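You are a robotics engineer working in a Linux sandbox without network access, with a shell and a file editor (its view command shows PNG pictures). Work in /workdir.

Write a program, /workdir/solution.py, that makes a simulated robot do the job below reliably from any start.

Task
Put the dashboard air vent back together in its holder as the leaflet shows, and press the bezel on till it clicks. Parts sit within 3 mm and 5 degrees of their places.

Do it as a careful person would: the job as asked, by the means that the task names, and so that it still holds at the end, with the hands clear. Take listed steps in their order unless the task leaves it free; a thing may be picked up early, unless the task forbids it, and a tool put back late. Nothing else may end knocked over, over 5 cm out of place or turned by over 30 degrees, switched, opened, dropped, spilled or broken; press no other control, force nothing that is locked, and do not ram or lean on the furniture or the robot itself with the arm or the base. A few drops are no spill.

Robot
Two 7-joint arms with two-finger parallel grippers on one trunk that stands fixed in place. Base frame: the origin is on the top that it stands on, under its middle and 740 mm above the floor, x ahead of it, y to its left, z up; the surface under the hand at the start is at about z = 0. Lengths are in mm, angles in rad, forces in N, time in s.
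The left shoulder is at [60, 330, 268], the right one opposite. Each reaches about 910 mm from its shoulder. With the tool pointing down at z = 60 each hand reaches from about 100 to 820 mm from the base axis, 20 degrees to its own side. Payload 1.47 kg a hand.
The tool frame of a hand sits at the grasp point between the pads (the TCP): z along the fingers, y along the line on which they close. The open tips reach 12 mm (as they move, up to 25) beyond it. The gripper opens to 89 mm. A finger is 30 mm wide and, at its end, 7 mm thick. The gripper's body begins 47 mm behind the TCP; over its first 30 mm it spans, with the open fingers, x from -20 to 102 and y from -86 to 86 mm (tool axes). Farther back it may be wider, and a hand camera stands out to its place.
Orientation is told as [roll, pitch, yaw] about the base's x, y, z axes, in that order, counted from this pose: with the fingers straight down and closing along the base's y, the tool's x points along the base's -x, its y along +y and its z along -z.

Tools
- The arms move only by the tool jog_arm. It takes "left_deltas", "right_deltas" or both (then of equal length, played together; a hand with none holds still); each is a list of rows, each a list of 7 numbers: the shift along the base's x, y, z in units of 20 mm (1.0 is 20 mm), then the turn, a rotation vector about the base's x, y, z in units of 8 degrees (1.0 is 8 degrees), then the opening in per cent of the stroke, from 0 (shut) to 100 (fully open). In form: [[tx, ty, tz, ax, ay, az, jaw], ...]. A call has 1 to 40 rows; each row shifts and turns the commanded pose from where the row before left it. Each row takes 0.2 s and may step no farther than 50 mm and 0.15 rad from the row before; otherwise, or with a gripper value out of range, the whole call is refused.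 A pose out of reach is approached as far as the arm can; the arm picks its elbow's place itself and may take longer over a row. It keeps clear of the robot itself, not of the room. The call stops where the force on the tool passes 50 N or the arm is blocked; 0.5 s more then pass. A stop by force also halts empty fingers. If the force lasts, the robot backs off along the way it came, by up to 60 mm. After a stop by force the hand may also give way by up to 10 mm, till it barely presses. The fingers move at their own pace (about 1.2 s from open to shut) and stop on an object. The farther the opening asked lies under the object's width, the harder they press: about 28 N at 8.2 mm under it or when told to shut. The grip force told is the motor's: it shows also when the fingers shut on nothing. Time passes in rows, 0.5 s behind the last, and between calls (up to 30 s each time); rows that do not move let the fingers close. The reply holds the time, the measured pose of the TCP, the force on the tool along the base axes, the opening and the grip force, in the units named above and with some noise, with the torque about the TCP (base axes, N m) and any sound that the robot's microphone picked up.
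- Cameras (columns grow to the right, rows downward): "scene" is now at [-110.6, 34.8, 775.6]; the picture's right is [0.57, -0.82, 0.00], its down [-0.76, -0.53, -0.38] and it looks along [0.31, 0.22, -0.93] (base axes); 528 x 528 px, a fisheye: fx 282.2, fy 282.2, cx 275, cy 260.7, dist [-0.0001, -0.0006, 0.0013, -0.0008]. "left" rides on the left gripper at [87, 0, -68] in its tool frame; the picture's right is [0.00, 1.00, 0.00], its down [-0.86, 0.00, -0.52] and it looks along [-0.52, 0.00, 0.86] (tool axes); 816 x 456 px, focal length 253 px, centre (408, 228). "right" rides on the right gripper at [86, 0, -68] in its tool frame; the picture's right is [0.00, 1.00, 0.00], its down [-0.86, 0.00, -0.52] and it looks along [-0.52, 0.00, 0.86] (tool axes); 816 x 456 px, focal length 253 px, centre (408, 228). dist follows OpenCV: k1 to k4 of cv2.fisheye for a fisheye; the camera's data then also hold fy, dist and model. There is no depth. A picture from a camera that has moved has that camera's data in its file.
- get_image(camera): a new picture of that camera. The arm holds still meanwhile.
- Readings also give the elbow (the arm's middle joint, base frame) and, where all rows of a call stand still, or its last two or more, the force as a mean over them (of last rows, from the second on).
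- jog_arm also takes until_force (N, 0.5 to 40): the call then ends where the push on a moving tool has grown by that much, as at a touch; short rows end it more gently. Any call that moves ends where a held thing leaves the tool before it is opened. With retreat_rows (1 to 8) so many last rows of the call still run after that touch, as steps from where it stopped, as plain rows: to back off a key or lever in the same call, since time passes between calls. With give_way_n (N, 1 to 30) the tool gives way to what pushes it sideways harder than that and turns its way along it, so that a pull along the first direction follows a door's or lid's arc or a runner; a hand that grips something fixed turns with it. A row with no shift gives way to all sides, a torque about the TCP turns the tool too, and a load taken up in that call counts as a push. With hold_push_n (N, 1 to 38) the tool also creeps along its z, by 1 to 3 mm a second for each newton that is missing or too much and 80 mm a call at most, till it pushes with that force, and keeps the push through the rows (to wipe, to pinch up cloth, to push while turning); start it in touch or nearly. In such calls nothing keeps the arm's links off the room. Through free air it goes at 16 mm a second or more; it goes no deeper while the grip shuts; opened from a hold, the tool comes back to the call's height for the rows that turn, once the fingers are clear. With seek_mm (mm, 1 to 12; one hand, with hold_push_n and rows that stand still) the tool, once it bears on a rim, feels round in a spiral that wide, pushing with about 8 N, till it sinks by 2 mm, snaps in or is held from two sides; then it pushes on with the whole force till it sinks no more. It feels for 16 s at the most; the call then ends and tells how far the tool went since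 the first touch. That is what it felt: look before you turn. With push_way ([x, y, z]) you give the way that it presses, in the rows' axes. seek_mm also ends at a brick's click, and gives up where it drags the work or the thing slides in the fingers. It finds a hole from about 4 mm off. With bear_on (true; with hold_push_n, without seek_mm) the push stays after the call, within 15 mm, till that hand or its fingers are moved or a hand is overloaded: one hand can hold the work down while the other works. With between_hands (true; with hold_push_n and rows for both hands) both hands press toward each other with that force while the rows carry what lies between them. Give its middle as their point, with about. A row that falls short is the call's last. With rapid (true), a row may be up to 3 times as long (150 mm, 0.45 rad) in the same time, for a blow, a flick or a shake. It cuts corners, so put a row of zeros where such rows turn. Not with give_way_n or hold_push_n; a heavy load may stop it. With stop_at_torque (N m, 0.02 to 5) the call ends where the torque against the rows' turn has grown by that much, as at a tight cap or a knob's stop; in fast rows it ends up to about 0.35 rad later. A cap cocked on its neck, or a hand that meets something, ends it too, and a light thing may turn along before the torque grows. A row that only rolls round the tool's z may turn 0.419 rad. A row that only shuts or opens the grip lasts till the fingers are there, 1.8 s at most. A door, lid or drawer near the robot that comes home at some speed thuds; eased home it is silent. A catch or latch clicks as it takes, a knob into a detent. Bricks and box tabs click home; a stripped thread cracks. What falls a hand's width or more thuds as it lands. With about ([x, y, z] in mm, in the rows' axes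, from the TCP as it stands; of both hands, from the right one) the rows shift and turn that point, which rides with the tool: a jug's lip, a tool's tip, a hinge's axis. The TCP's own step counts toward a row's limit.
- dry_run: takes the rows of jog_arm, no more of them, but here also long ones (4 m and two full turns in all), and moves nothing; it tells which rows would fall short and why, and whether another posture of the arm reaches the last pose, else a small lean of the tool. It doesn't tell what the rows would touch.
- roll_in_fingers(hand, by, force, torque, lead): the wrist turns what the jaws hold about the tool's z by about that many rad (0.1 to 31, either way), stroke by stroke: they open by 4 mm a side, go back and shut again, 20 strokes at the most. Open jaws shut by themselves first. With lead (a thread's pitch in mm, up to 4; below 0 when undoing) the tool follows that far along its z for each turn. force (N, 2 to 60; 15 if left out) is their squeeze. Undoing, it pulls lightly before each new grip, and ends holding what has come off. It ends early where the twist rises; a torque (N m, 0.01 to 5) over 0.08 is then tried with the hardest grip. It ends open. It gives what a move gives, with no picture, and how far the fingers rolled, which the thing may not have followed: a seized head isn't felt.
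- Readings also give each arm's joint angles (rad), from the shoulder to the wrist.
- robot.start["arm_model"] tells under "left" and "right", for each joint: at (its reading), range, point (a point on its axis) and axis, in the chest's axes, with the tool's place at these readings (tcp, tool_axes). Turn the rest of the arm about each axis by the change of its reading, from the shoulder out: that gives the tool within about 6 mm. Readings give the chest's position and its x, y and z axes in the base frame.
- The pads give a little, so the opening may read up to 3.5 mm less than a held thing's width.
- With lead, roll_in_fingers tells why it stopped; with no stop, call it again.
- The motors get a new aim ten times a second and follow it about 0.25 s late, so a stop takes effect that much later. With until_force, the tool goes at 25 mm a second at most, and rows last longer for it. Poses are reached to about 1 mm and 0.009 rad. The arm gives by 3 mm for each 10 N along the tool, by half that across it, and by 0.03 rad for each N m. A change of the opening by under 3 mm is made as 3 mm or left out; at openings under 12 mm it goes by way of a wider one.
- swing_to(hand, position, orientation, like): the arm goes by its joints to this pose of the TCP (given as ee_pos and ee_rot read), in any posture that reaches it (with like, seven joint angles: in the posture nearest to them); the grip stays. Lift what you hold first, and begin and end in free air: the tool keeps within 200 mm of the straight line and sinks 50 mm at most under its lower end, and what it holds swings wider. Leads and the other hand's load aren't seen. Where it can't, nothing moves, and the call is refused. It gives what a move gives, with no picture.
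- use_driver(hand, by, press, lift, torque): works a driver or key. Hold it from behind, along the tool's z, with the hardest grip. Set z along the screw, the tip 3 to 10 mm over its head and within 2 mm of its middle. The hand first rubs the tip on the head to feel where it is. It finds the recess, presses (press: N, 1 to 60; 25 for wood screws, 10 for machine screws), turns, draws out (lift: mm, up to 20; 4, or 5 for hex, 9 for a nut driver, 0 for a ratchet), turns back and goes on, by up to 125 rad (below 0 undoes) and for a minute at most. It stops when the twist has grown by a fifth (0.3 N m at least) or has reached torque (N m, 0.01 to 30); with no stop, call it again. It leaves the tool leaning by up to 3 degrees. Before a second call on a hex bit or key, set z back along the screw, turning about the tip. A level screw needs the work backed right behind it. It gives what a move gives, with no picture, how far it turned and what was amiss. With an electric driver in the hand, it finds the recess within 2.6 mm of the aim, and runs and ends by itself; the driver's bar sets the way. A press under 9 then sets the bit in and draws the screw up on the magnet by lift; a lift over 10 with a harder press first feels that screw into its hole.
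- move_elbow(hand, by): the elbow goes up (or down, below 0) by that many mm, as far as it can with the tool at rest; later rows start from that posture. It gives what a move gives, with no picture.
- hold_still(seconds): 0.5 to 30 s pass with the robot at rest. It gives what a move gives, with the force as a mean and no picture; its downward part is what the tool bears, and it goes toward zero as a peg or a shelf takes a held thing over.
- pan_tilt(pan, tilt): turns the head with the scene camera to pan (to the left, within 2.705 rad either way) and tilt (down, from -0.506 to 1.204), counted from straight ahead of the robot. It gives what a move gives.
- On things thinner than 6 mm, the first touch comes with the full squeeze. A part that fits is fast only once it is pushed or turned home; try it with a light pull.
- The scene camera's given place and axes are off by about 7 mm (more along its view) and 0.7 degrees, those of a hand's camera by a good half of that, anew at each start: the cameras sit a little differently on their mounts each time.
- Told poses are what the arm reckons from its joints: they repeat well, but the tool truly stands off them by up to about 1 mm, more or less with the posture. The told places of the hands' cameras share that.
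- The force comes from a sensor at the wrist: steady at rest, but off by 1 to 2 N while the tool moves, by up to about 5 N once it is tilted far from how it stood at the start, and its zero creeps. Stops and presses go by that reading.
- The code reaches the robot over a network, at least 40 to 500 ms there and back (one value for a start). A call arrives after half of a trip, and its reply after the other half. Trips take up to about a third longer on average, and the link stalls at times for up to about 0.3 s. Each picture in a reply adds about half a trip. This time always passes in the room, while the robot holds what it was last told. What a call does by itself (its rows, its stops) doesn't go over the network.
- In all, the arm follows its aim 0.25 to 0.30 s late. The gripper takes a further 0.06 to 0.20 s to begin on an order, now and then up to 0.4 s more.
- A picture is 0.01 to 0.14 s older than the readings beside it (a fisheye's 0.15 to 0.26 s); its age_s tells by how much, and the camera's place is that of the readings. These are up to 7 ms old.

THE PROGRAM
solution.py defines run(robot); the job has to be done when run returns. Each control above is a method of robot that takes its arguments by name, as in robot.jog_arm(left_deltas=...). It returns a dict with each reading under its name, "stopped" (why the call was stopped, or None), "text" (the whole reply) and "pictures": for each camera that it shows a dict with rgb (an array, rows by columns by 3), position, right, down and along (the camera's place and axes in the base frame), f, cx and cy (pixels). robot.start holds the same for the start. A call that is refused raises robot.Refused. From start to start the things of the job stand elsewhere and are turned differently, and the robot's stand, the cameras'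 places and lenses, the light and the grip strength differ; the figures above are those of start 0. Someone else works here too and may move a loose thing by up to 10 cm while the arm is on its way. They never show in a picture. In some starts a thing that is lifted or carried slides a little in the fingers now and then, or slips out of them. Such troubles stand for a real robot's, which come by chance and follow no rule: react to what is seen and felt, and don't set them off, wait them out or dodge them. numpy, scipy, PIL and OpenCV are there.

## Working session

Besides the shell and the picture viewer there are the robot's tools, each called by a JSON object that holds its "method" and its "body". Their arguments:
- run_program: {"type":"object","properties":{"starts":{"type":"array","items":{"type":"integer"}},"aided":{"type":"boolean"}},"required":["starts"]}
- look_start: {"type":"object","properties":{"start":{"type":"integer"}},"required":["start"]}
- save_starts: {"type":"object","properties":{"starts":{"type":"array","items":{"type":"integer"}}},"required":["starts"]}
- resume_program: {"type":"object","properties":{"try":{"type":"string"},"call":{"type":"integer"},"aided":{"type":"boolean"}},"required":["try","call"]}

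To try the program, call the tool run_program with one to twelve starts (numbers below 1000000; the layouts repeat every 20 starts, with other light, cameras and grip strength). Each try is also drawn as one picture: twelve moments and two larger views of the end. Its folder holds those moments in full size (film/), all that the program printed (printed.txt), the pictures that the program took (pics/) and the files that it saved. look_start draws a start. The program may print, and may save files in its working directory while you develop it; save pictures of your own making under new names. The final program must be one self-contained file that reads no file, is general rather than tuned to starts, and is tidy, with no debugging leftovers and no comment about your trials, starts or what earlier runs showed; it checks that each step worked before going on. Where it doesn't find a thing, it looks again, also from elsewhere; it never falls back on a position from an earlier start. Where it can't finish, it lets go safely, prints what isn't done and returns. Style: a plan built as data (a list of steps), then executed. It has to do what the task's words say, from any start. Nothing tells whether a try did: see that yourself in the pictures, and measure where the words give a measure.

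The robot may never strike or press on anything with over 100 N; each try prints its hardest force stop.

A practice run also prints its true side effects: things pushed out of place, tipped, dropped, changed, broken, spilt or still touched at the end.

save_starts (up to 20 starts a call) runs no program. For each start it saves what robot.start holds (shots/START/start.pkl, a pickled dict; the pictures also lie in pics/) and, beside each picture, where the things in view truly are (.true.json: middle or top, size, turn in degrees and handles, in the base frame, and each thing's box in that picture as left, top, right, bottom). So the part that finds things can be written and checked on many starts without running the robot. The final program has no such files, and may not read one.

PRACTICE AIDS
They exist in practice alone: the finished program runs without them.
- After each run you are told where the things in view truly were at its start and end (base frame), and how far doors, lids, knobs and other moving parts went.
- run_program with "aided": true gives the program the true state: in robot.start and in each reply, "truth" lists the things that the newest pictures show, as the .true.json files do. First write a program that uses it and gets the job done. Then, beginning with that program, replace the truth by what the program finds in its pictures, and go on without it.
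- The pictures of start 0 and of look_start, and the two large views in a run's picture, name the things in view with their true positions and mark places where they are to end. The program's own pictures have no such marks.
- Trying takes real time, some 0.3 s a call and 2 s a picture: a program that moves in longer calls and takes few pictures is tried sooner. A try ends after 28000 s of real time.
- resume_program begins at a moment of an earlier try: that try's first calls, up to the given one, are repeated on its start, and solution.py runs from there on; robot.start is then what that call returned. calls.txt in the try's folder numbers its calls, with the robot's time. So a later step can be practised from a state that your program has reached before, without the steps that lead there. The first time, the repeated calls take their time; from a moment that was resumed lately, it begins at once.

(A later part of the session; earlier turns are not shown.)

View /workdir/pics/m.png

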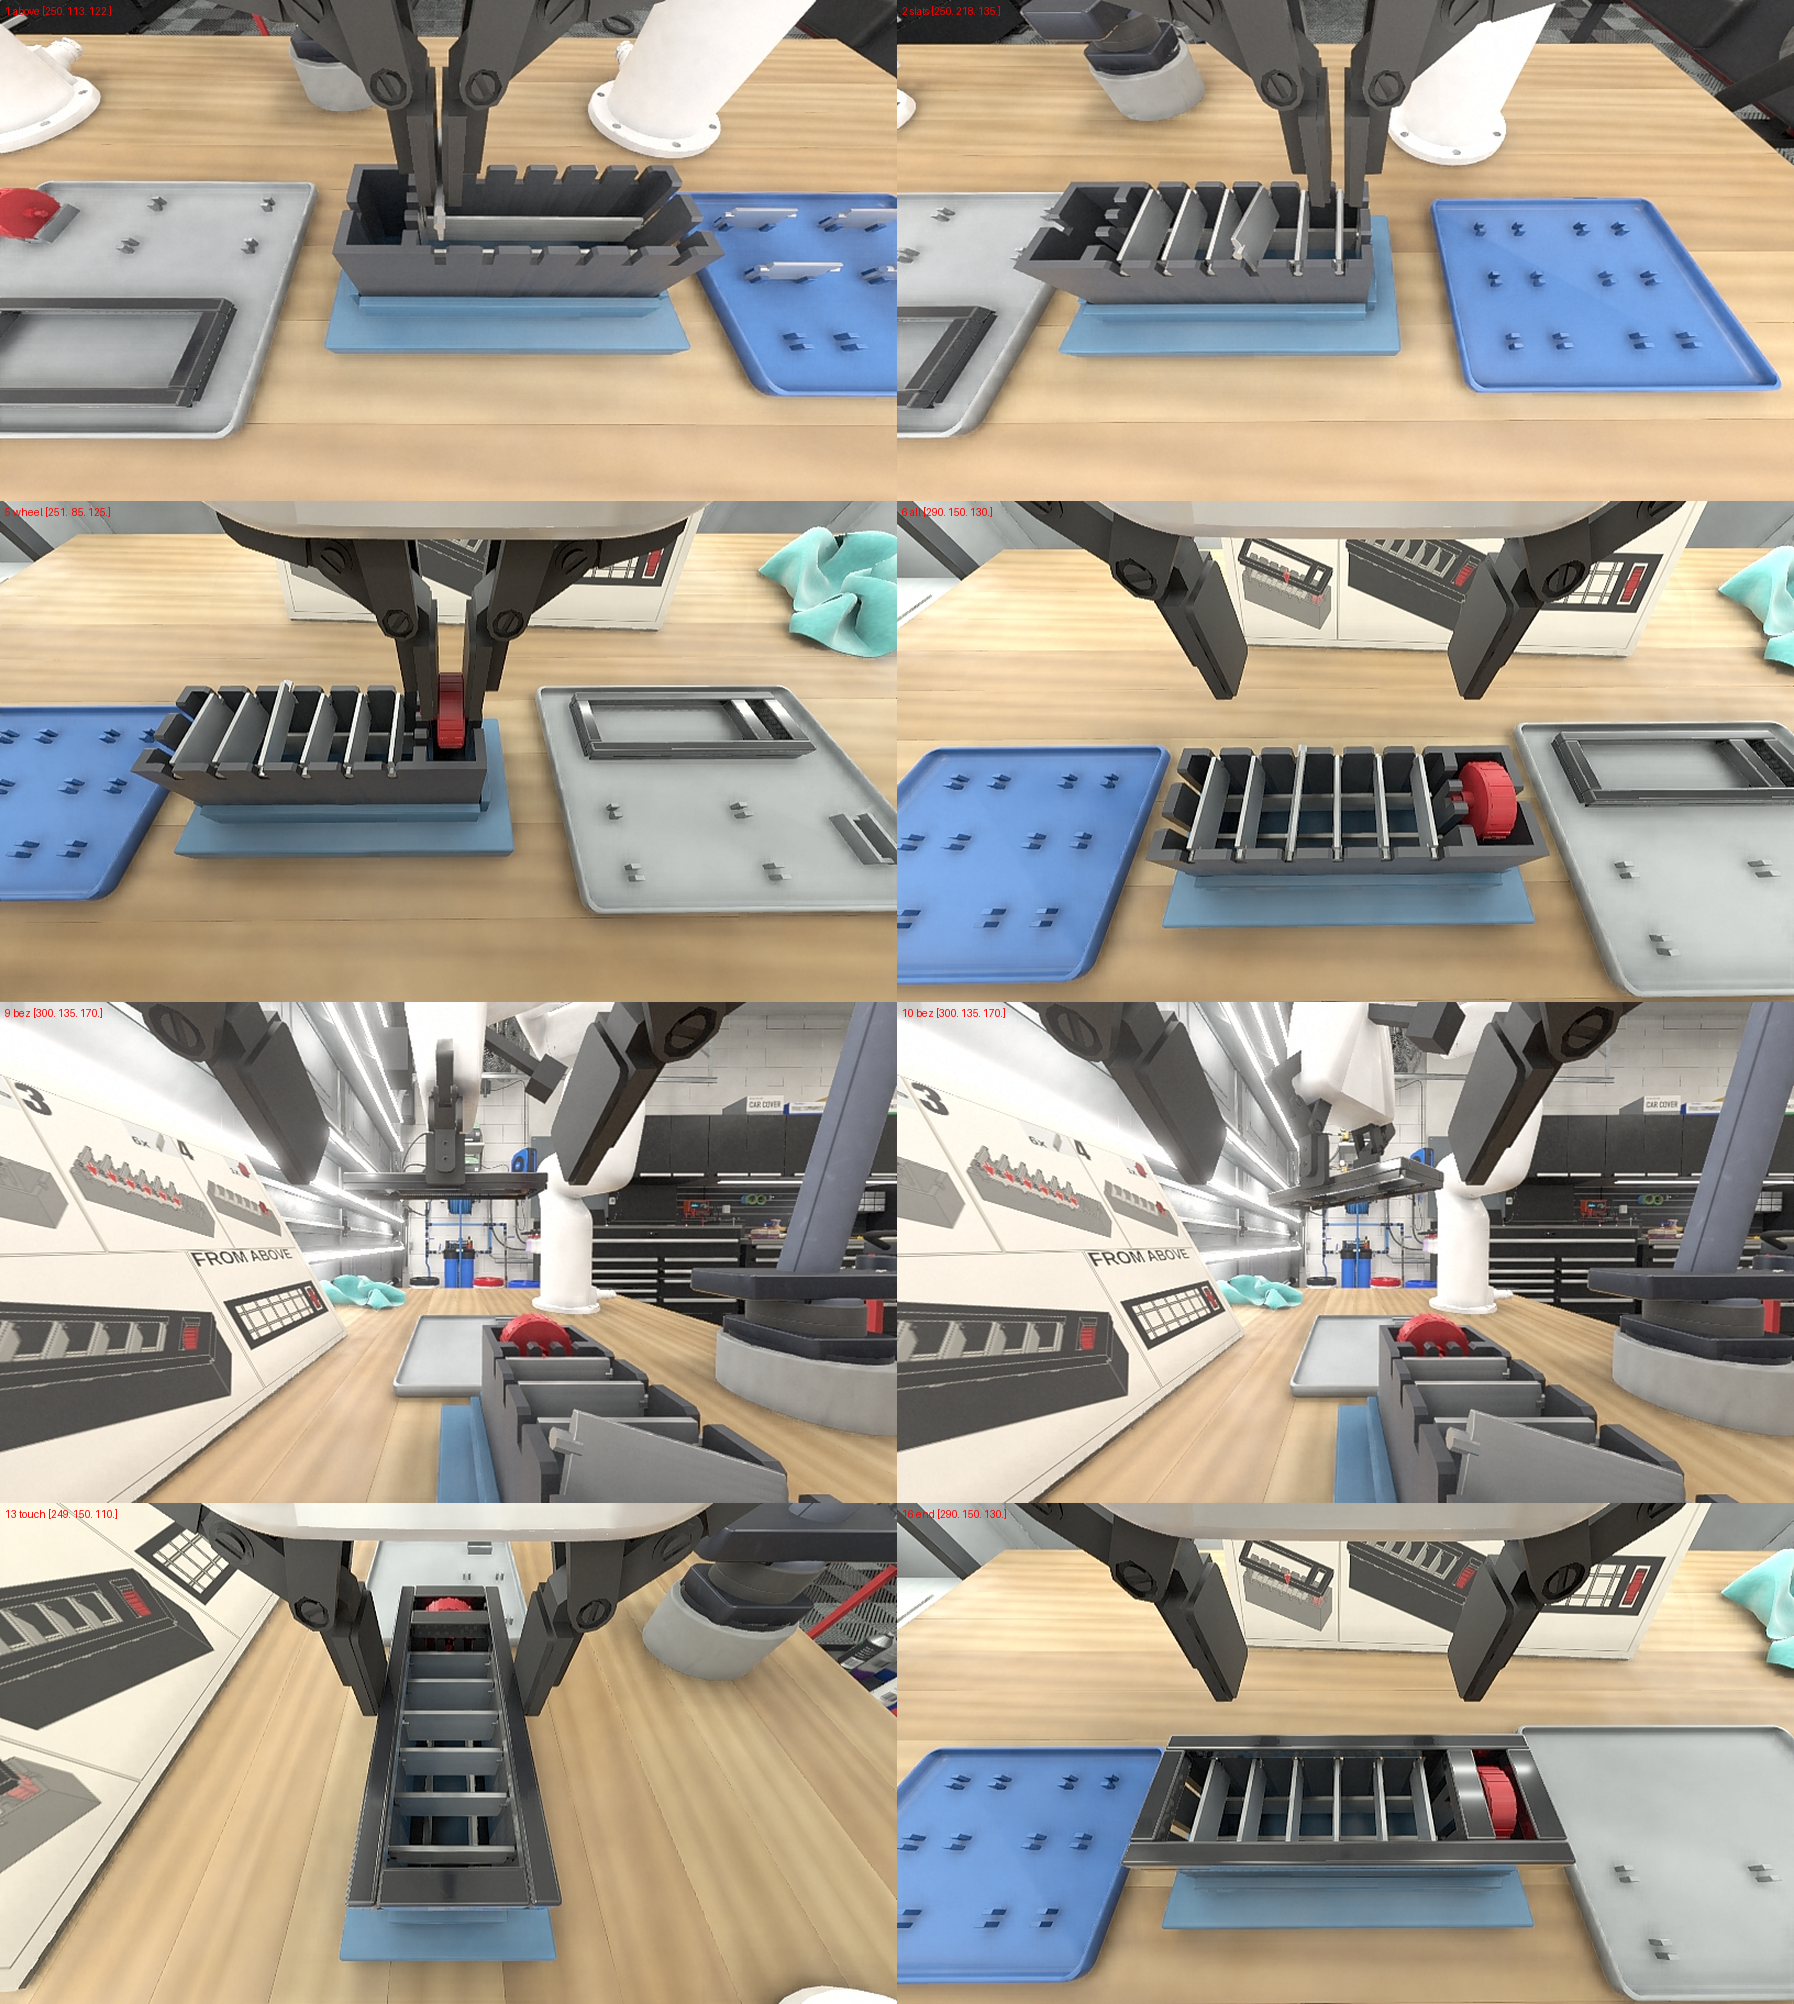

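```bash
cd /workdir && ls -la && cat solution.py | head -300
```

```text
total 100
drwxr-xr-x  6 agent agent 4096 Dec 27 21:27 .
drwxr-xr-x 22 root  root  4096 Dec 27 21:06 ..
-rw-r--r--  1 agent agent  184 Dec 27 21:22 c_left.npy
-rw-r--r--  1 agent agent  184 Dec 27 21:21 c_right.npy
-rw-r--r--  1 agent agent 2387 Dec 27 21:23 kin.py
-rw-r--r--  1 agent agent 1794 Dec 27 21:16 lib0.py
-rw-r--r--  1 agent agent 4176 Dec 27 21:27 lib1.py
-rw-r--r--  1 agent agent 1006 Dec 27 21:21 m1.py
-rw-r--r--  1 agent agent 2001 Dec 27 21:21 m2.py
-rw-r--r--  1 agent agent  683 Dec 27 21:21 m3.py
-rw-r--r--  1 agent agent 1423 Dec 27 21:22 m4.py
-rw-r--r--  1 agent agent  795 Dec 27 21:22 m4b.py
-rw-r--r--  1 agent agent  436 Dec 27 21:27 m5.py
-rw-r--r--  1 agent agent  551 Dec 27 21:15 mont.py
-rw-r--r--  1 agent agent 6412 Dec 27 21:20 pg.py
drwxr-xr-x  2 agent agent 4096 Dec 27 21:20 pics
drwxr-xr-x  9 agent agent 4096 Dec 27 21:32 runs
drwxr-xr-x 22 agent agent 4096 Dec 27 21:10 shots
-rw-r--r--  1 agent agent 6643 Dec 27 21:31 solution.py
drwxr-xr-x  3 agent agent 4096 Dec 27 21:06 start0
-rw-r--r--  1 agent agent  547 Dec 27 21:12 summ.py
-rw-r--r--  1 agent agent  735 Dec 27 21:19 vw.py
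import numpy as np, pickle, math
from scipy.spatial.transform import Rotation as Rot
PI=math.pi
R0=np.diag([-1.,1.,-1.])
def rmat(rpy): return Rot.from_euler('xyz',rpy).as_matrix()
def rod(a,t):
    K=np.array([[0,-a[2],a[1]],[a[2],0,-a[0]],[-a[1],a[0],0]]); return np.eye(3)+math.sin(t)*K+(1-math.cos(t))*K@K
class Kin:
    def __init__(s,start,hand):
        m=start['arm_model'][hand]; s.at=np.array(m['at']); s.rng=np.array(m['range'])
        s.P=np.array(m['point'])+np.array(start['chest position']); s.A=np.array(m['axis']); s.A/=np.linalg.norm(s.A,axis=1)[:,None]
        s.tcp=np.array(m['tcp'])+np.array(start['chest position']); s.T=np.array(m['tool_axes']).T
    def fk(s,q):
        R=np.eye(3);t=np.zeros(3);P=[];A=[]
        for i in range(7):
            p=R@s.P[i]+t;a=R@s.A[i];P.append(p);A.append(a)
            Q=rod(a,q[i]-s.at[i]);R=Q@R;t=Q@(t-p)+p
        return R@s.tcp+t,R@s.T,np.array(P),np.array(A)
    def ik(s,p,R,q0,pref=None,it=150):
        q=np.array(q0,float)
        for k in range(it):
            x,T,P,A=s.fk(q); e=np.r_[(p-x)/300,Rot.from_matrix(R@T.T).as_rotvec()]
            J=np.vstack([np.cross(A,x-P).T/300,A.T]); Ji=J.T@np.linalg.inv(J@J.T+1e-4*np.eye(6))
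            dq=Ji@e
            if pref is not None and k<it-30: dq+=(np.eye(7)-np.linalg.pinv(J)@J)@(pref-q)*0.3
            dq*=min(1,0.3/(abs(dq).max()+1e-9)); q=np.clip(q+dq,s.rng[:,0]+.02,s.rng[:,1]-.02)
            if abs(dq).max()<1e-5: break
        return q,np.linalg.norm(e)
LOG=[]
np.set_printoptions(precision=3,suppress=True,linewidth=200)
def dump(name='log.pkl'): pickle.dump(LOG,open(name,'wb'))
class Arm:
    def __init__(s,robot,hand):
        s.r=robot; s.h=hand; s.last=robot.start; s.jaw=100; s.K=Kin(robot.start,hand); s.a=s.rot(); s.p=s.pos()
    def pos(s): return np.array(s.last[s.h+'_ee_pos'],float)
    def rot(s): return np.array(s.last[s.h+'_ee_rot'],float)
    def q(s): return np.array(s.last[s.h+'_joint angles'],float)
    def sync(s):
        a=s.rot(); a[2]+=2*PI*round((s.a[2]-a[2])/(2*PI)); s.a=a; s.p=s.pos()
    def rows(s,p,rpy,step=40):
        d=np.array(p,float)-s.p; a=s.a; b=np.array(rpy,float)
        n=max(1,math.ceil(np.linalg.norm(d)/step),math.ceil(np.linalg.norm(b-a)/0.135))
        out=[]
        for i in range(n):
            rv=Rot.from_matrix(rmat(a+(b-a)*(i+1)/n)@rmat(a+(b-a)*i/n).T).as_rotvec()
            out.append(list(map(float,[*(d/n/20),*(np.degrees(rv)/8),s.jaw])))
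        return out
    def say(s,w):
        L=s.last; snd=[l for l in L['text'].split('\n') if not l.startswith(('left','right','chest','head','time'))]
        print(s.h,w,'->',s.pos(),s.rot(),'F',L[s.h+'_wrist_force'],'T',L[s.h+'_torque'],'w',L[s.h+'_width'],L[s.h+'_finger_force'],L['stopped'],'t',L['time_s'],snd)
    def move(s,p,rpy=None,step=40,jaw=None,extra=0,**k):
        if jaw is not None: s.jaw=jaw
        if rpy is None: rpy=s.a
        if np.isscalar(rpy): rpy=[0,0,rpy]
        rows=s.rows(p,rpy,step); rows+=[[0,0,0,0,0,0,s.jaw]]*extra
        for i in range(0,len(rows),40):
            s.last=s.r.jog_arm(**{s.h+'_deltas':rows[i:i+40]},**k)
            if s.last['stopped']: break
        s.p=np.array(p,float); s.a=np.array(rpy,float); s.say(f'to {s.p} {s.a}')
        if s.last['stopped']: s.sync()
        return s.last
    def grip(s,mm):
        s.jaw=mm/88.7*100; s.last=s.r.jog_arm(**{s.h+'_deltas':[[0,0,0,0,0,0,s.jaw]]}); s.say(f'grip {mm}')
    def swing(s,p,rpy,like):
        if np.isscalar(rpy): rpy=[0,0,rpy]
        q,e=s.K.ik(np.array(p,float),rmat(rpy)@R0,np.array(like,float),np.array(like,float))
        s.last=s.r.swing_to(hand=s.h,position=list(map(float,p)),orientation=list(map(float,rpy)),like=list(map(float,q)))
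        s.p=np.array(p,float); s.a=np.array(rpy,float); s.say(f'swing {s.p} {s.a} {s.q()}')
    def shot(s,tag='',cam=None,other=None):
        r=s.r.get_image(camera=cam or s.h); p=dict(r['pictures'][cam or s.h]); p['tag']=tag; p['hand']=s.h
        p['ee_pos']=s.pos(); p['ee_rot']=s.rot(); p['width']=s.last[s.h+'_width']; p['truth']=r.get('truth'); p['q']=s.q()
        if other is not None: p['o_pos']=other.pos(); p['o_rot']=other.rot()
        LOG.append(p); return p
def run(robot):
  try:
    A=Arm(robot,'right'); B=Arm(robot,'left')
    A.move([300,-76,200],0); A.grip(0)
    for x0,x1 in((227,261.3),(187,239.3)):
        A.move([x0,-76,130],-PI/2,jaw=15)
        A.move([x0,-76,55]); A.move([x0,-76,40.5],step=2.5); A.grip(0)
        A.move([x0,-76,140],step=20)
        A.move([x1,165,140],-PI/2); A.move([x1,165,124],step=4)
        A.move([x1,165,100.5],step=2,until_force=3); A.grip(6); A.move([x1,165,130],step=8)
    A.move([280,-150,160]); A.move([280,-150,160],0,jaw=30)
    B.move([300,500,250],-PI/2,jaw=15); B.swing([250,390,150],-PI/2,[0.5,-.4,-1,2.9,2.4,-.6,-1.3])
    for k,(x,y) in enumerate([(295,348),(250,348),(205,348),(295,432),(250,432),(205,432)]):
        B.move([x,y,130],-PI/2,jaw=15); B.move([x,y,55]); B.move([x,y,40.5],step=2.5); B.grip(0)
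        if k==0: B.shot('grip')
        B.move([x,y,135],step=20)
        y1=150-37.5+21*k
        B.move([250,y1,135],-PI); B.move([250,y1,122],step=3)
        if k==0: B.shot('above')
        B.move([250,y1,100.5],step=2,until_force=3); B.grip(6); B.move([250,y1,135],step=8)
    B.shot('slats'); B.move([280,400,200],-PI/2)
    A.move([209,-194,75],0,jaw=25); A.move([209,-194,53],step=3); A.shot('pre'); A.grip(0); A.shot('wheel')
    A.move([209,-194,140],step=20); A.move([250.3,84,140]); A.move([250.3,84,125],step=3);  A.shot('wheel')
    A.move([250.3,84,107],step=2,until_force=3); A.grip(18); A.move([250.3,84,140],step=10); A.move([290,150,130],jaw=100); A.shot('all')
    A.move([301,-110,130],-PI/2,jaw=66/.887); A.move([301,-110,45]); A.move([301,-110,28],step=2,until_force=3); A.shot('pre'); A.grip(0); A.shot('bezel')
    A.move([301,-110,180],step=20)
    B.swing([300,300,250],-PI/2,[0,-.6,0,2.5,0,1.2,1]); B.move([300,135,170],[0,-1.0,-PI/2],jaw=100)
    A.move([300,-30,200],0); B.shot('bez',other=A); A.move([300,-30,200],-PI/4);  B.shot('bez',other=A); A.move([300,-50,180],-PI/2); B.shot('bez',other=A)
    B.move([300,450,250],-PI/2)
    A.move([250.3,150,150]); A.move([250.3,150,125],step=3); A.shot('above'); A.move([250.3,150,90],step=1.5,until_force=4); A.shot('touch')
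    A.grip(70); A.move(A.p+[0,0,30]); A.shot('put'); A.grip(44)
    A.move(A.p+[0,0,-30],step=2,until_force=3)
    for i in range(8):
        A.move(A.p+[0,0,-1.5],step=2,extra=2)
        if A.last['stopped'] or A.last['right_wrist_force'][2]>42: break
    A.move([250,150,150]); A.shot('end'); A.move([290,150,130],0,jaw=100); A.shot('end')
  finally: dump()
```

```bash
cd /workdir && cat pg.py m2.py kin.py vw.py summ.py; ls runs runs/008_start0
```

```text
"""photogrammetry helpers (development only)"""
import numpy as np, cv2, pickle
from scipy.spatial.transform import Rotation as Rot
from scipy.optimize import least_squares
from scipy.ndimage import map_coordinates, gaussian_filter
def camRT(p,c=np.zeros(7)):
    R=np.array([p['right'],p['down'],p['along']],float).T
    U,_,Vt=np.linalg.svd(R); R=U@Vt
    t=np.array(p['position'],float)+R@c[:3]
    return R@Rot.from_rotvec(c[3:6]).as_matrix(),t
def proj(p,X,c=np.zeros(7)):
    R,t=camRT(p,c); q=(np.asarray(X,float)-t)@R
    f=p['f']*(1+(c[6] if len(c)>6 else 0))
    return np.stack([f*q[...,0]/q[...,2]+p['cx']-.5,f*q[...,1]/q[...,2]+p['cy']-.5],-1)
def rectify(p,c,o,ex,ey,nx,ny,res):
    u,v=np.meshgrid(np.arange(nx)*res,np.arange(ny)*res)
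    X=np.array(o,float)+u[...,None]*np.array(ex,float)+v[...,None]*np.array(ey,float)
    uv=proj(p,X,c).astype(np.float32)
    return cv2.remap(np.asarray(p['rgb']),uv[...,0],uv[...,1],cv2.INTER_CUBIC)
def grid(im,res,u0,v0,du,dv,step=5,gam=0.7):
    im=((im/255.)**gam*255).astype(np.uint8).copy()
    h,w=im.shape[:2]
    ov=im.copy()
    for k in range(-2000,2000,step):
        x=(k-u0)/du/res
        if 0<=x<w:
            cv2.line(ov,(int(round(x)),0),(int(round(x)),h),(255,255,0) if k%10 else (255,0,0),1)
            if k%10==0: cv2.putText(im,str(k),(int(x)+2,12),0,0.4,(255,0,0),1);cv2.putText(ov,str(k),(int(x)+2,12),0,0.4,(255,0,0),1)
        y=(k-v0)/dv/res
        if 0<=y<h:
            cv2.line(ov,(0,int(round(y))),(w,int(round(y))),(255,255,0) if k%10 else (255,0,0),1)
            if k%10==0: cv2.putText(im,str(k),(2,int(y)-2),0,0.4,(255,0,0),1);cv2.putText(ov,str(k),(2,int(y)-2),0,0.4,(255,0,0),1)
    return cv2.addWeighted(im,0.7,ov,0.3,0)
def save(name,im): cv2.imwrite('/workdir/pics/'+name,im[...,::-1])
def sample(segs,ds=2.0,margin=0.7):
    P=[];D=[];I=[];T=[]
    for i,(a,b) in enumerate(segs):
        a=np.array(a,float);b=np.array(b,float);l=np.linalg.norm(b-a)
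        n=max(1,int((l-2*margin)/ds)+1); t=(margin+(l-2*margin)*(np.arange(n)+.5)/n)/l
        I+= [i]*n; T+=list(t)
    return np.array(I),np.array(T)
def pts(segs,I,T):
    S=np.array(segs,float); D=S[I,1]-S[I,0]
    return S[I,0]+T[:,None]*D, D/np.linalg.norm(D,axis=1)[:,None]
def hidden(X,eye,boxes,shrink=0.3):
    if not len(boxes): return np.zeros(len(X),bool)
    B=np.array(boxes,float); lo=B[:,0]+shrink; hi=B[:,1]-shrink
    d=(eye-X); d[np.abs(d)<1e-9]=1e-9
    t0=(lo[None]-X[:,None])/d[:,None]; t1=(hi[None]-X[:,None])/d[:,None]
    a=np.minimum(t0,t1).max(2); b=np.maximum(t0,t1).min(2)
    return ((a<b)&(b>0)&(a<1)).any(1)
def prep(p):
    if 'g' not in p: p['g']=gaussian_filter(np.sqrt(np.asarray(p['rgb'],np.float32)+8),(0.7,0.7,0))
    return p['g']
def search(p,uv,n,rng,sig=None):
    g=prep(p); s=np.arange(-rng-1,rng+1.01,0.5); tg=np.stack([-n[:,1],n[:,0]],1)
    acc=0
    for k in (-1,0,1):
        q=uv[:,None]+s[None,:,None]*n[:,None]+k*tg[:,None]
        acc=acc+np.stack([map_coordinates(g[...,ch],[q[...,1],q[...,0]],order=1,mode='nearest') for ch in range(3)],-1)/3
    gr=np.linalg.norm(acc[:,2:]-acc[:,:-2],axis=-1); ss=s[1:-1]
    pk=np.zeros_like(gr); pk[:,1:-1]=np.where((gr[:,1:-1]>=gr[:,2:])&(gr[:,1:-1]>gr[:,:-2]),gr[:,1:-1],0)
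    sc=np.minimum(pk,1.0)*np.exp(-0.5*(ss/(sig or rng*0.8))**2)
    k=np.clip(sc.argmax(1),1,gr.shape[1]-2); r=np.arange(len(k))
    a,b,c=gr[r,k-1],gr[r,k],gr[r,k+1]
    off=ss[k]+0.5*np.clip(0.5*(a-c)/np.minimum(a-2*b+c,-1e-9),-1,1)
    return off,pk[r,k]
def fmask(p,uv):
    u=uv[:,0]-408; v=uv[:,1]
    if p['width']>80: return (v>415)|((v>270)&(abs(u)>85)&(abs(u)<125+(v-270)*1.15))
    return (v>415)|((v>258)&(abs(u)<60+(v-258)*1.0))
def fit(views,model,par,free,c,cfree,ranges=(8,5,3,2,1.5,1.5),ds=2.0,thr=0.15,verbose=True,pervw=0):
    par=dict(par); c=np.array(c,float); pv=np.zeros((len(views),3))
    for rng in ranges:
        segs,boxes=model(par); I,T=sample(segs,ds); X,D=pts(segs,I,T); obs=[]
        for vi,p in enumerate(views):
            R,t=camRT(p,c); ok=((X-t)@R[:,2]>15)
            Xv=X-pv[vi]
            uv=proj(p,Xv,c); d=proj(p,Xv+0.1*D,c)-uv; L=np.linalg.norm(d,axis=1); d/=L[:,None]+1e-12
            ok&=(uv[:,0]>4)&(uv[:,0]<811)&(uv[:,1]>4)&(uv[:,1]<451)&~fmask(p,uv)&(L>0.04)
            ok&=~hidden(X,t,boxes)
            idx=np.nonzero(ok)[0]; n=np.stack([-d[idx,1],d[idx,0]],1)
            if len(idx)==0: obs.append((idx,n,np.zeros((0,2)),np.zeros(0))); continue
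            off,st=search(p,uv[idx],n,rng); k=st>thr
            obs.append((idx[k],n[k],(uv[idx]+off[:,None]*n)[k],np.sqrt(np.minimum(st[k],1))))
        def unpack(x):
            q=dict(par); q.update(zip(free,x[:len(free)])); cc=c.copy(); cc[cfree]=x[len(free):len(free)+len(cfree)]
            return q,cc,(x[len(free)+len(cfree):].reshape(-1,3) if pervw else pv)
        x0=np.array([par[k] for k in free]+list(c[cfree])+(list(pv.ravel()) if pervw else []))
        def res(x):
            q,cc,w=unpack(x); X,_=pts(model(q)[0],I,T)
            r=[((proj(p,X[o[0]]-w[i],cc)-o[2])*o[1]).sum(1)*o[3] for i,(p,o) in enumerate(zip(views,obs))]
            return np.concatenate(r+[(x-x0)[:len(free)]*0.05,w.ravel()*pervw])
        s=least_squares(res,x0,loss='soft_l1' if rng>3 else 'cauchy',f_scale=max(0.3,rng/6),max_nfev=12,x_scale='jac'); par,c,pv=unpack(s.x)
        if verbose: print(rng,len(s.fun),'mad',np.median(abs(s.fun)).round(3))
    if pervw and verbose: print(pv.round(2))
    return par,c
def draw(p,model,par,c,sc=2,crop=None):
    segs,boxes=model(par); I,T=sample(segs,0.6,0.05); X,D=pts(segs,I,T); R,t=camRT(p,c)
    ok=((X-t)@R[:,2]>15)&~hidden(X,t,boxes); uv=proj(p,X[ok],c)
    im=cv2.resize(((np.asarray(p['rgb'])/255.)**0.7*255).astype(np.uint8),None,fx=sc,fy=sc,interpolation=cv2.INTER_CUBIC)
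    q=np.round((uv+.5)*sc-.5).astype(int); k=(q[:,0]>=0)&(q[:,0]<im.shape[1])&(q[:,1]>=0)&(q[:,1]<im.shape[0]); q=q[k]
    im[q[:,1],q[:,0]]=(0,255,0)
    if crop and len(q):
        a=np.maximum(q.min(0)-20,0); b=q.max(0)+20; im=im[a[1]:b[1],a[0]:b[0]]
    return im[::-1,::-1]
def tile(ims,cols):
    h=max(i.shape[0] for i in ims); w=max(i.shape[1] for i in ims); W=np.zeros((h*((len(ims)+cols-1)//cols),w*cols,3),np.uint8)
    for k,i in enumerate(ims): W[(k//cols)*h:(k//cols)*h+i.shape[0],(k%cols)*w:(k%cols)*w+i.shape[1]]=i
    return W
def rect(x0,x1,y0,y1,z): return [((x0,y0,z),(x1,y0,z)),((x1,y0,z),(x1,y1,z)),((x1,y1,z),(x0,y1,z)),((x0,y1,z),(x0,y0,z))]
from pg import *
L=pickle.load(open('runs/005_start0/log.pkl','rb'))
def wall(along,c0,c1,a0,a1,notches,top,ch,chz):
    """wall running along axis 'along' from a0..a1, thickness c0..c1"""
    P=(lambda a,c,z:(a,c,z)) if along==0 else (lambda a,c,z:(c,a,z))
    s=[];b=[];last=a0;lastb=a0
    for (m,w,zb) in sorted(notches):
        for c in (c0,c1):
            s+=[(P(last,c,top),P(m-w/2-ch,c,top)),(P(m-w/2,c,zb),P(m+w/2,c,zb))]
            s+=[(P(m+k*w/2,c,zb),P(m+k*w/2,c,top-chz)) for k in(-1,1)]
        s+=[(P(m+k*(w/2+ch),c0,top),P(m+k*(w/2+ch),c1,top)) for k in(-1,1)]
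        s+=[(P(m+k*(w/2),c0,top-chz),P(m+k*(w/2),c1,top-chz)) for k in(-1,1)]
        b+=[(P(lastb,c0,20),P(m-w/2,c1,top-chz)),(P(last,c0,20),P(m-w/2-ch,c1,top)),(P(m-w/2-1,c0,20),P(m+w/2+1,c1,zb))]
        last=m+w/2+ch; lastb=m+w/2
    s+=[(P(last,c,top),P(a1,c,top)) for c in (c0,c1)]
    b+=[(P(lastb,c0,20),P(a1,c1,top-chz)),(P(last,c0,20),P(a1,c1,top))]
    return s,b
def model(q):
    S=[];B=[]
    def add(r): S.extend(r[0]);B.extend(r[1])
    N=[(q['s0']+q['pitch']*k,q['w'],q['zs']) for k in np.arange(6)-2.5]
    k=(q['z'],q['ch'],q['chz'])
    add(wall(1,q['wi'],q['wo'],-q['lo'],q['lo'],N,*k)); add(wall(1,-q['wo'],-q['wi'],-q['lo'],q['lo'],N,*k))
    Vn=[(-q['vx'],q['wv'],q['zv']),(q['vx'],q['wv'],q['zv'])]; Wn=[(0,q['ww'],q['zw'])]
    add(wall(0,q['li'],q['lo'],-23,23,Vn,*k)); add(wall(0,q['d1'],q['d0'],-23,23,Vn+Wn,*k)); add(wall(0,-q['lo'],-q['li2'],-23,23,Wn,*k))
    o=np.array([q['x'],q['y'],0])
    return np.array(S)+o,np.array(B)+o
if __name__=='__main__':
    V=[L[i] for i in range(17)]
    par=dict(x=250.47,y=149.85,z=82,s0=15,pitch=21,w=5.2,zs=72,ch=1.5,chz=1.5,wi=23,wo=27,lo=83,li=78,li2=78,d0=-48,d1=-54,vx=11,wv=5.2,zv=48,ww=5.2,zw=72)
    c=np.load('c_right.npy')
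    par,c=fit(V,model,par,[k for k in par if k not in('z',)],c,[0,1,2,3,4,5,6],ranges=(2.5,2,1.5),pervw=3,ds=2.5,thr=0.2)
    print({k:round(float(v),2) for k,v in par.items()},c.round(4))
    np.save('c_right.npy',c)
import numpy as np, pickle, math
from scipy.spatial.transform import Rotation as Rot
PI=math.pi
R0=np.diag([-1.,1.,-1.])
def rmat(rpy): return Rot.from_euler('xyz',rpy).as_matrix()
def rod(a,t):
    K=np.array([[0,-a[2],a[1]],[a[2],0,-a[0]],[-a[1],a[0],0]]); return np.eye(3)+math.sin(t)*K+(1-math.cos(t))*K@K
class Kin:
    def __init__(s,start,hand):
        m=start['arm_model'][hand]; s.at=np.array(m['at']); s.rng=np.array(m['range'])
        s.P=np.array(m['point'])+np.array(start['chest position']); s.A=np.array(m['axis']); s.A/=np.linalg.norm(s.A,axis=1)[:,None]
        s.tcp=np.array(m['tcp'])+np.array(start['chest position']); s.T=np.array(m['tool_axes']).T
    def fk(s,q):
        R=np.eye(3);t=np.zeros(3);P=[];A=[]
        for i in range(7):
            p=R@s.P[i]+t;a=R@s.A[i];P.append(p);A.append(a)
            Q=rod(a,q[i]-s.at[i]);R=Q@R;t=Q@(t-p)+p
        return R@s.tcp+t,R@s.T,np.array(P),np.array(A)
    def ik(s,p,R,q0,pref=None,it=150):
        q=np.array(q0,float)
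        for k in range(it):
            x,T,P,A=s.fk(q); e=np.r_[(p-x)/300,Rot.from_matrix(R@T.T).as_rotvec()]
            J=np.vstack([np.cross(A,x-P).T/300,A.T]); Ji=J.T@np.linalg.inv(J@J.T+1e-4*np.eye(6))
            dq=Ji@e
            if pref is not None and k<it-30: dq+=(np.eye(7)-np.linalg.pinv(J)@J)@(pref-q)*0.3
            dq*=min(1,0.3/(abs(dq).max()+1e-9)); q=np.clip(q+dq,s.rng[:,0]+.02,s.rng[:,1]-.02)
            if abs(dq).max()<1e-5: break
        return q,np.linalg.norm(e)
if __name__=='__main__':
    np.set_printoptions(precision=2,suppress=True,linewidth=200)
    st=pickle.load(open('shots/0/start.pkl','rb')); L=pickle.load(open('runs/005_start0/log.pkl','rb'))
    K={h:Kin(st,h) for h in('left','right')}
    for i in (0,12,21,27,33,36): print(K[L[i]['hand']].fk(L[i]['q'])[0]-L[i]['ee_pos'])
    k=K['left']; print(k.fk(np.zeros(7))[2],k.fk(np.zeros(7))[3])
    print(K['right'].fk(np.zeros(7))[2],K['right'].fk(np.zeros(7))[3])
    for p,yaw in (([205,348,28],-PI/2),([205,348,28],PI/2),([149,445,28],-PI/2),([295,432,28],-PI/2),([250,217,90],PI),([200,317,90],PI),([200,212,90],PI)):
        az=-math.atan2(p[1]-330,p[0]-60)
        for sg in (1,-1):
            q0=np.array([az,-0.5,0,2.7,sg*2.7,-0.6,0])
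            q,e=k.ik(np.array(p,float),rmat([0,0,yaw])@R0,q0,q0)
            print(p,round(yaw,2),q,round(e,4),'elbow',k.fk(q)[2][3],'wrist',k.fk(q)[2][5])
import sys,pickle,numpy as np
from PIL import Image, ImageDraw
# vw.py log cols scale idx...
L=pickle.load(open(sys.argv[1],'rb')); cols=int(sys.argv[2]); sc=float(sys.argv[3]); idx=[int(a) for a in sys.argv[4:]]
ims=[]
for i in idx:
    a=(np.asarray(L[i]['rgb'])/255.)**0.75*255
    im=Image.fromarray(a.astype(np.uint8)).rotate(180); im=im.resize((int(im.width*sc),int(im.height*sc)),Image.LANCZOS)
    ImageDraw.Draw(im).text((5,5),f"{i} {L[i].get('tag','')} {np.round(L[i].get('ee_pos',0))}",fill=(255,0,0)); ims.append(im)
w=max(i.width for i in ims);h=max(i.height for i in ims)
W=Image.new('RGB',(w*cols,h*((len(ims)+cols-1)//cols)))
for k,i in enumerate(ims): W.paste(i,((k%cols)*w,(k//cols)*h))
W.save('/workdir/pics/m.png')
import json,pickle,numpy as np
for s in range(20):
    d=pickle.load(open(f'shots/{s}/start.pkl','rb'))
    t=json.load(open(f'shots/{s}/pics/000_scene.true.json'))['things']
    print('==',s,'L',d['left_ee_pos'],d['left_ee_rot'],'R',d['right_ee_pos'],d['right_ee_rot'],d['head pan, tilt'],d['chest position'], d['pictures']['scene']['position'], d['pictures']['left']['f'], d['pictures']['right']['f'])
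    for x in t:
        if 'garage' in x['name']: continue
        print('   ',x['name'],x['centre'],x.get('size'),x.get('yaw'),x.get('tilt'))
runs:
002_start8
003_start0
004_start0
005_start0
006_start0
007_start0
008_start0

runs/008_start0:
calls.txt
film
film.png
log.pkl
pics
printed.txt
solution.py
```

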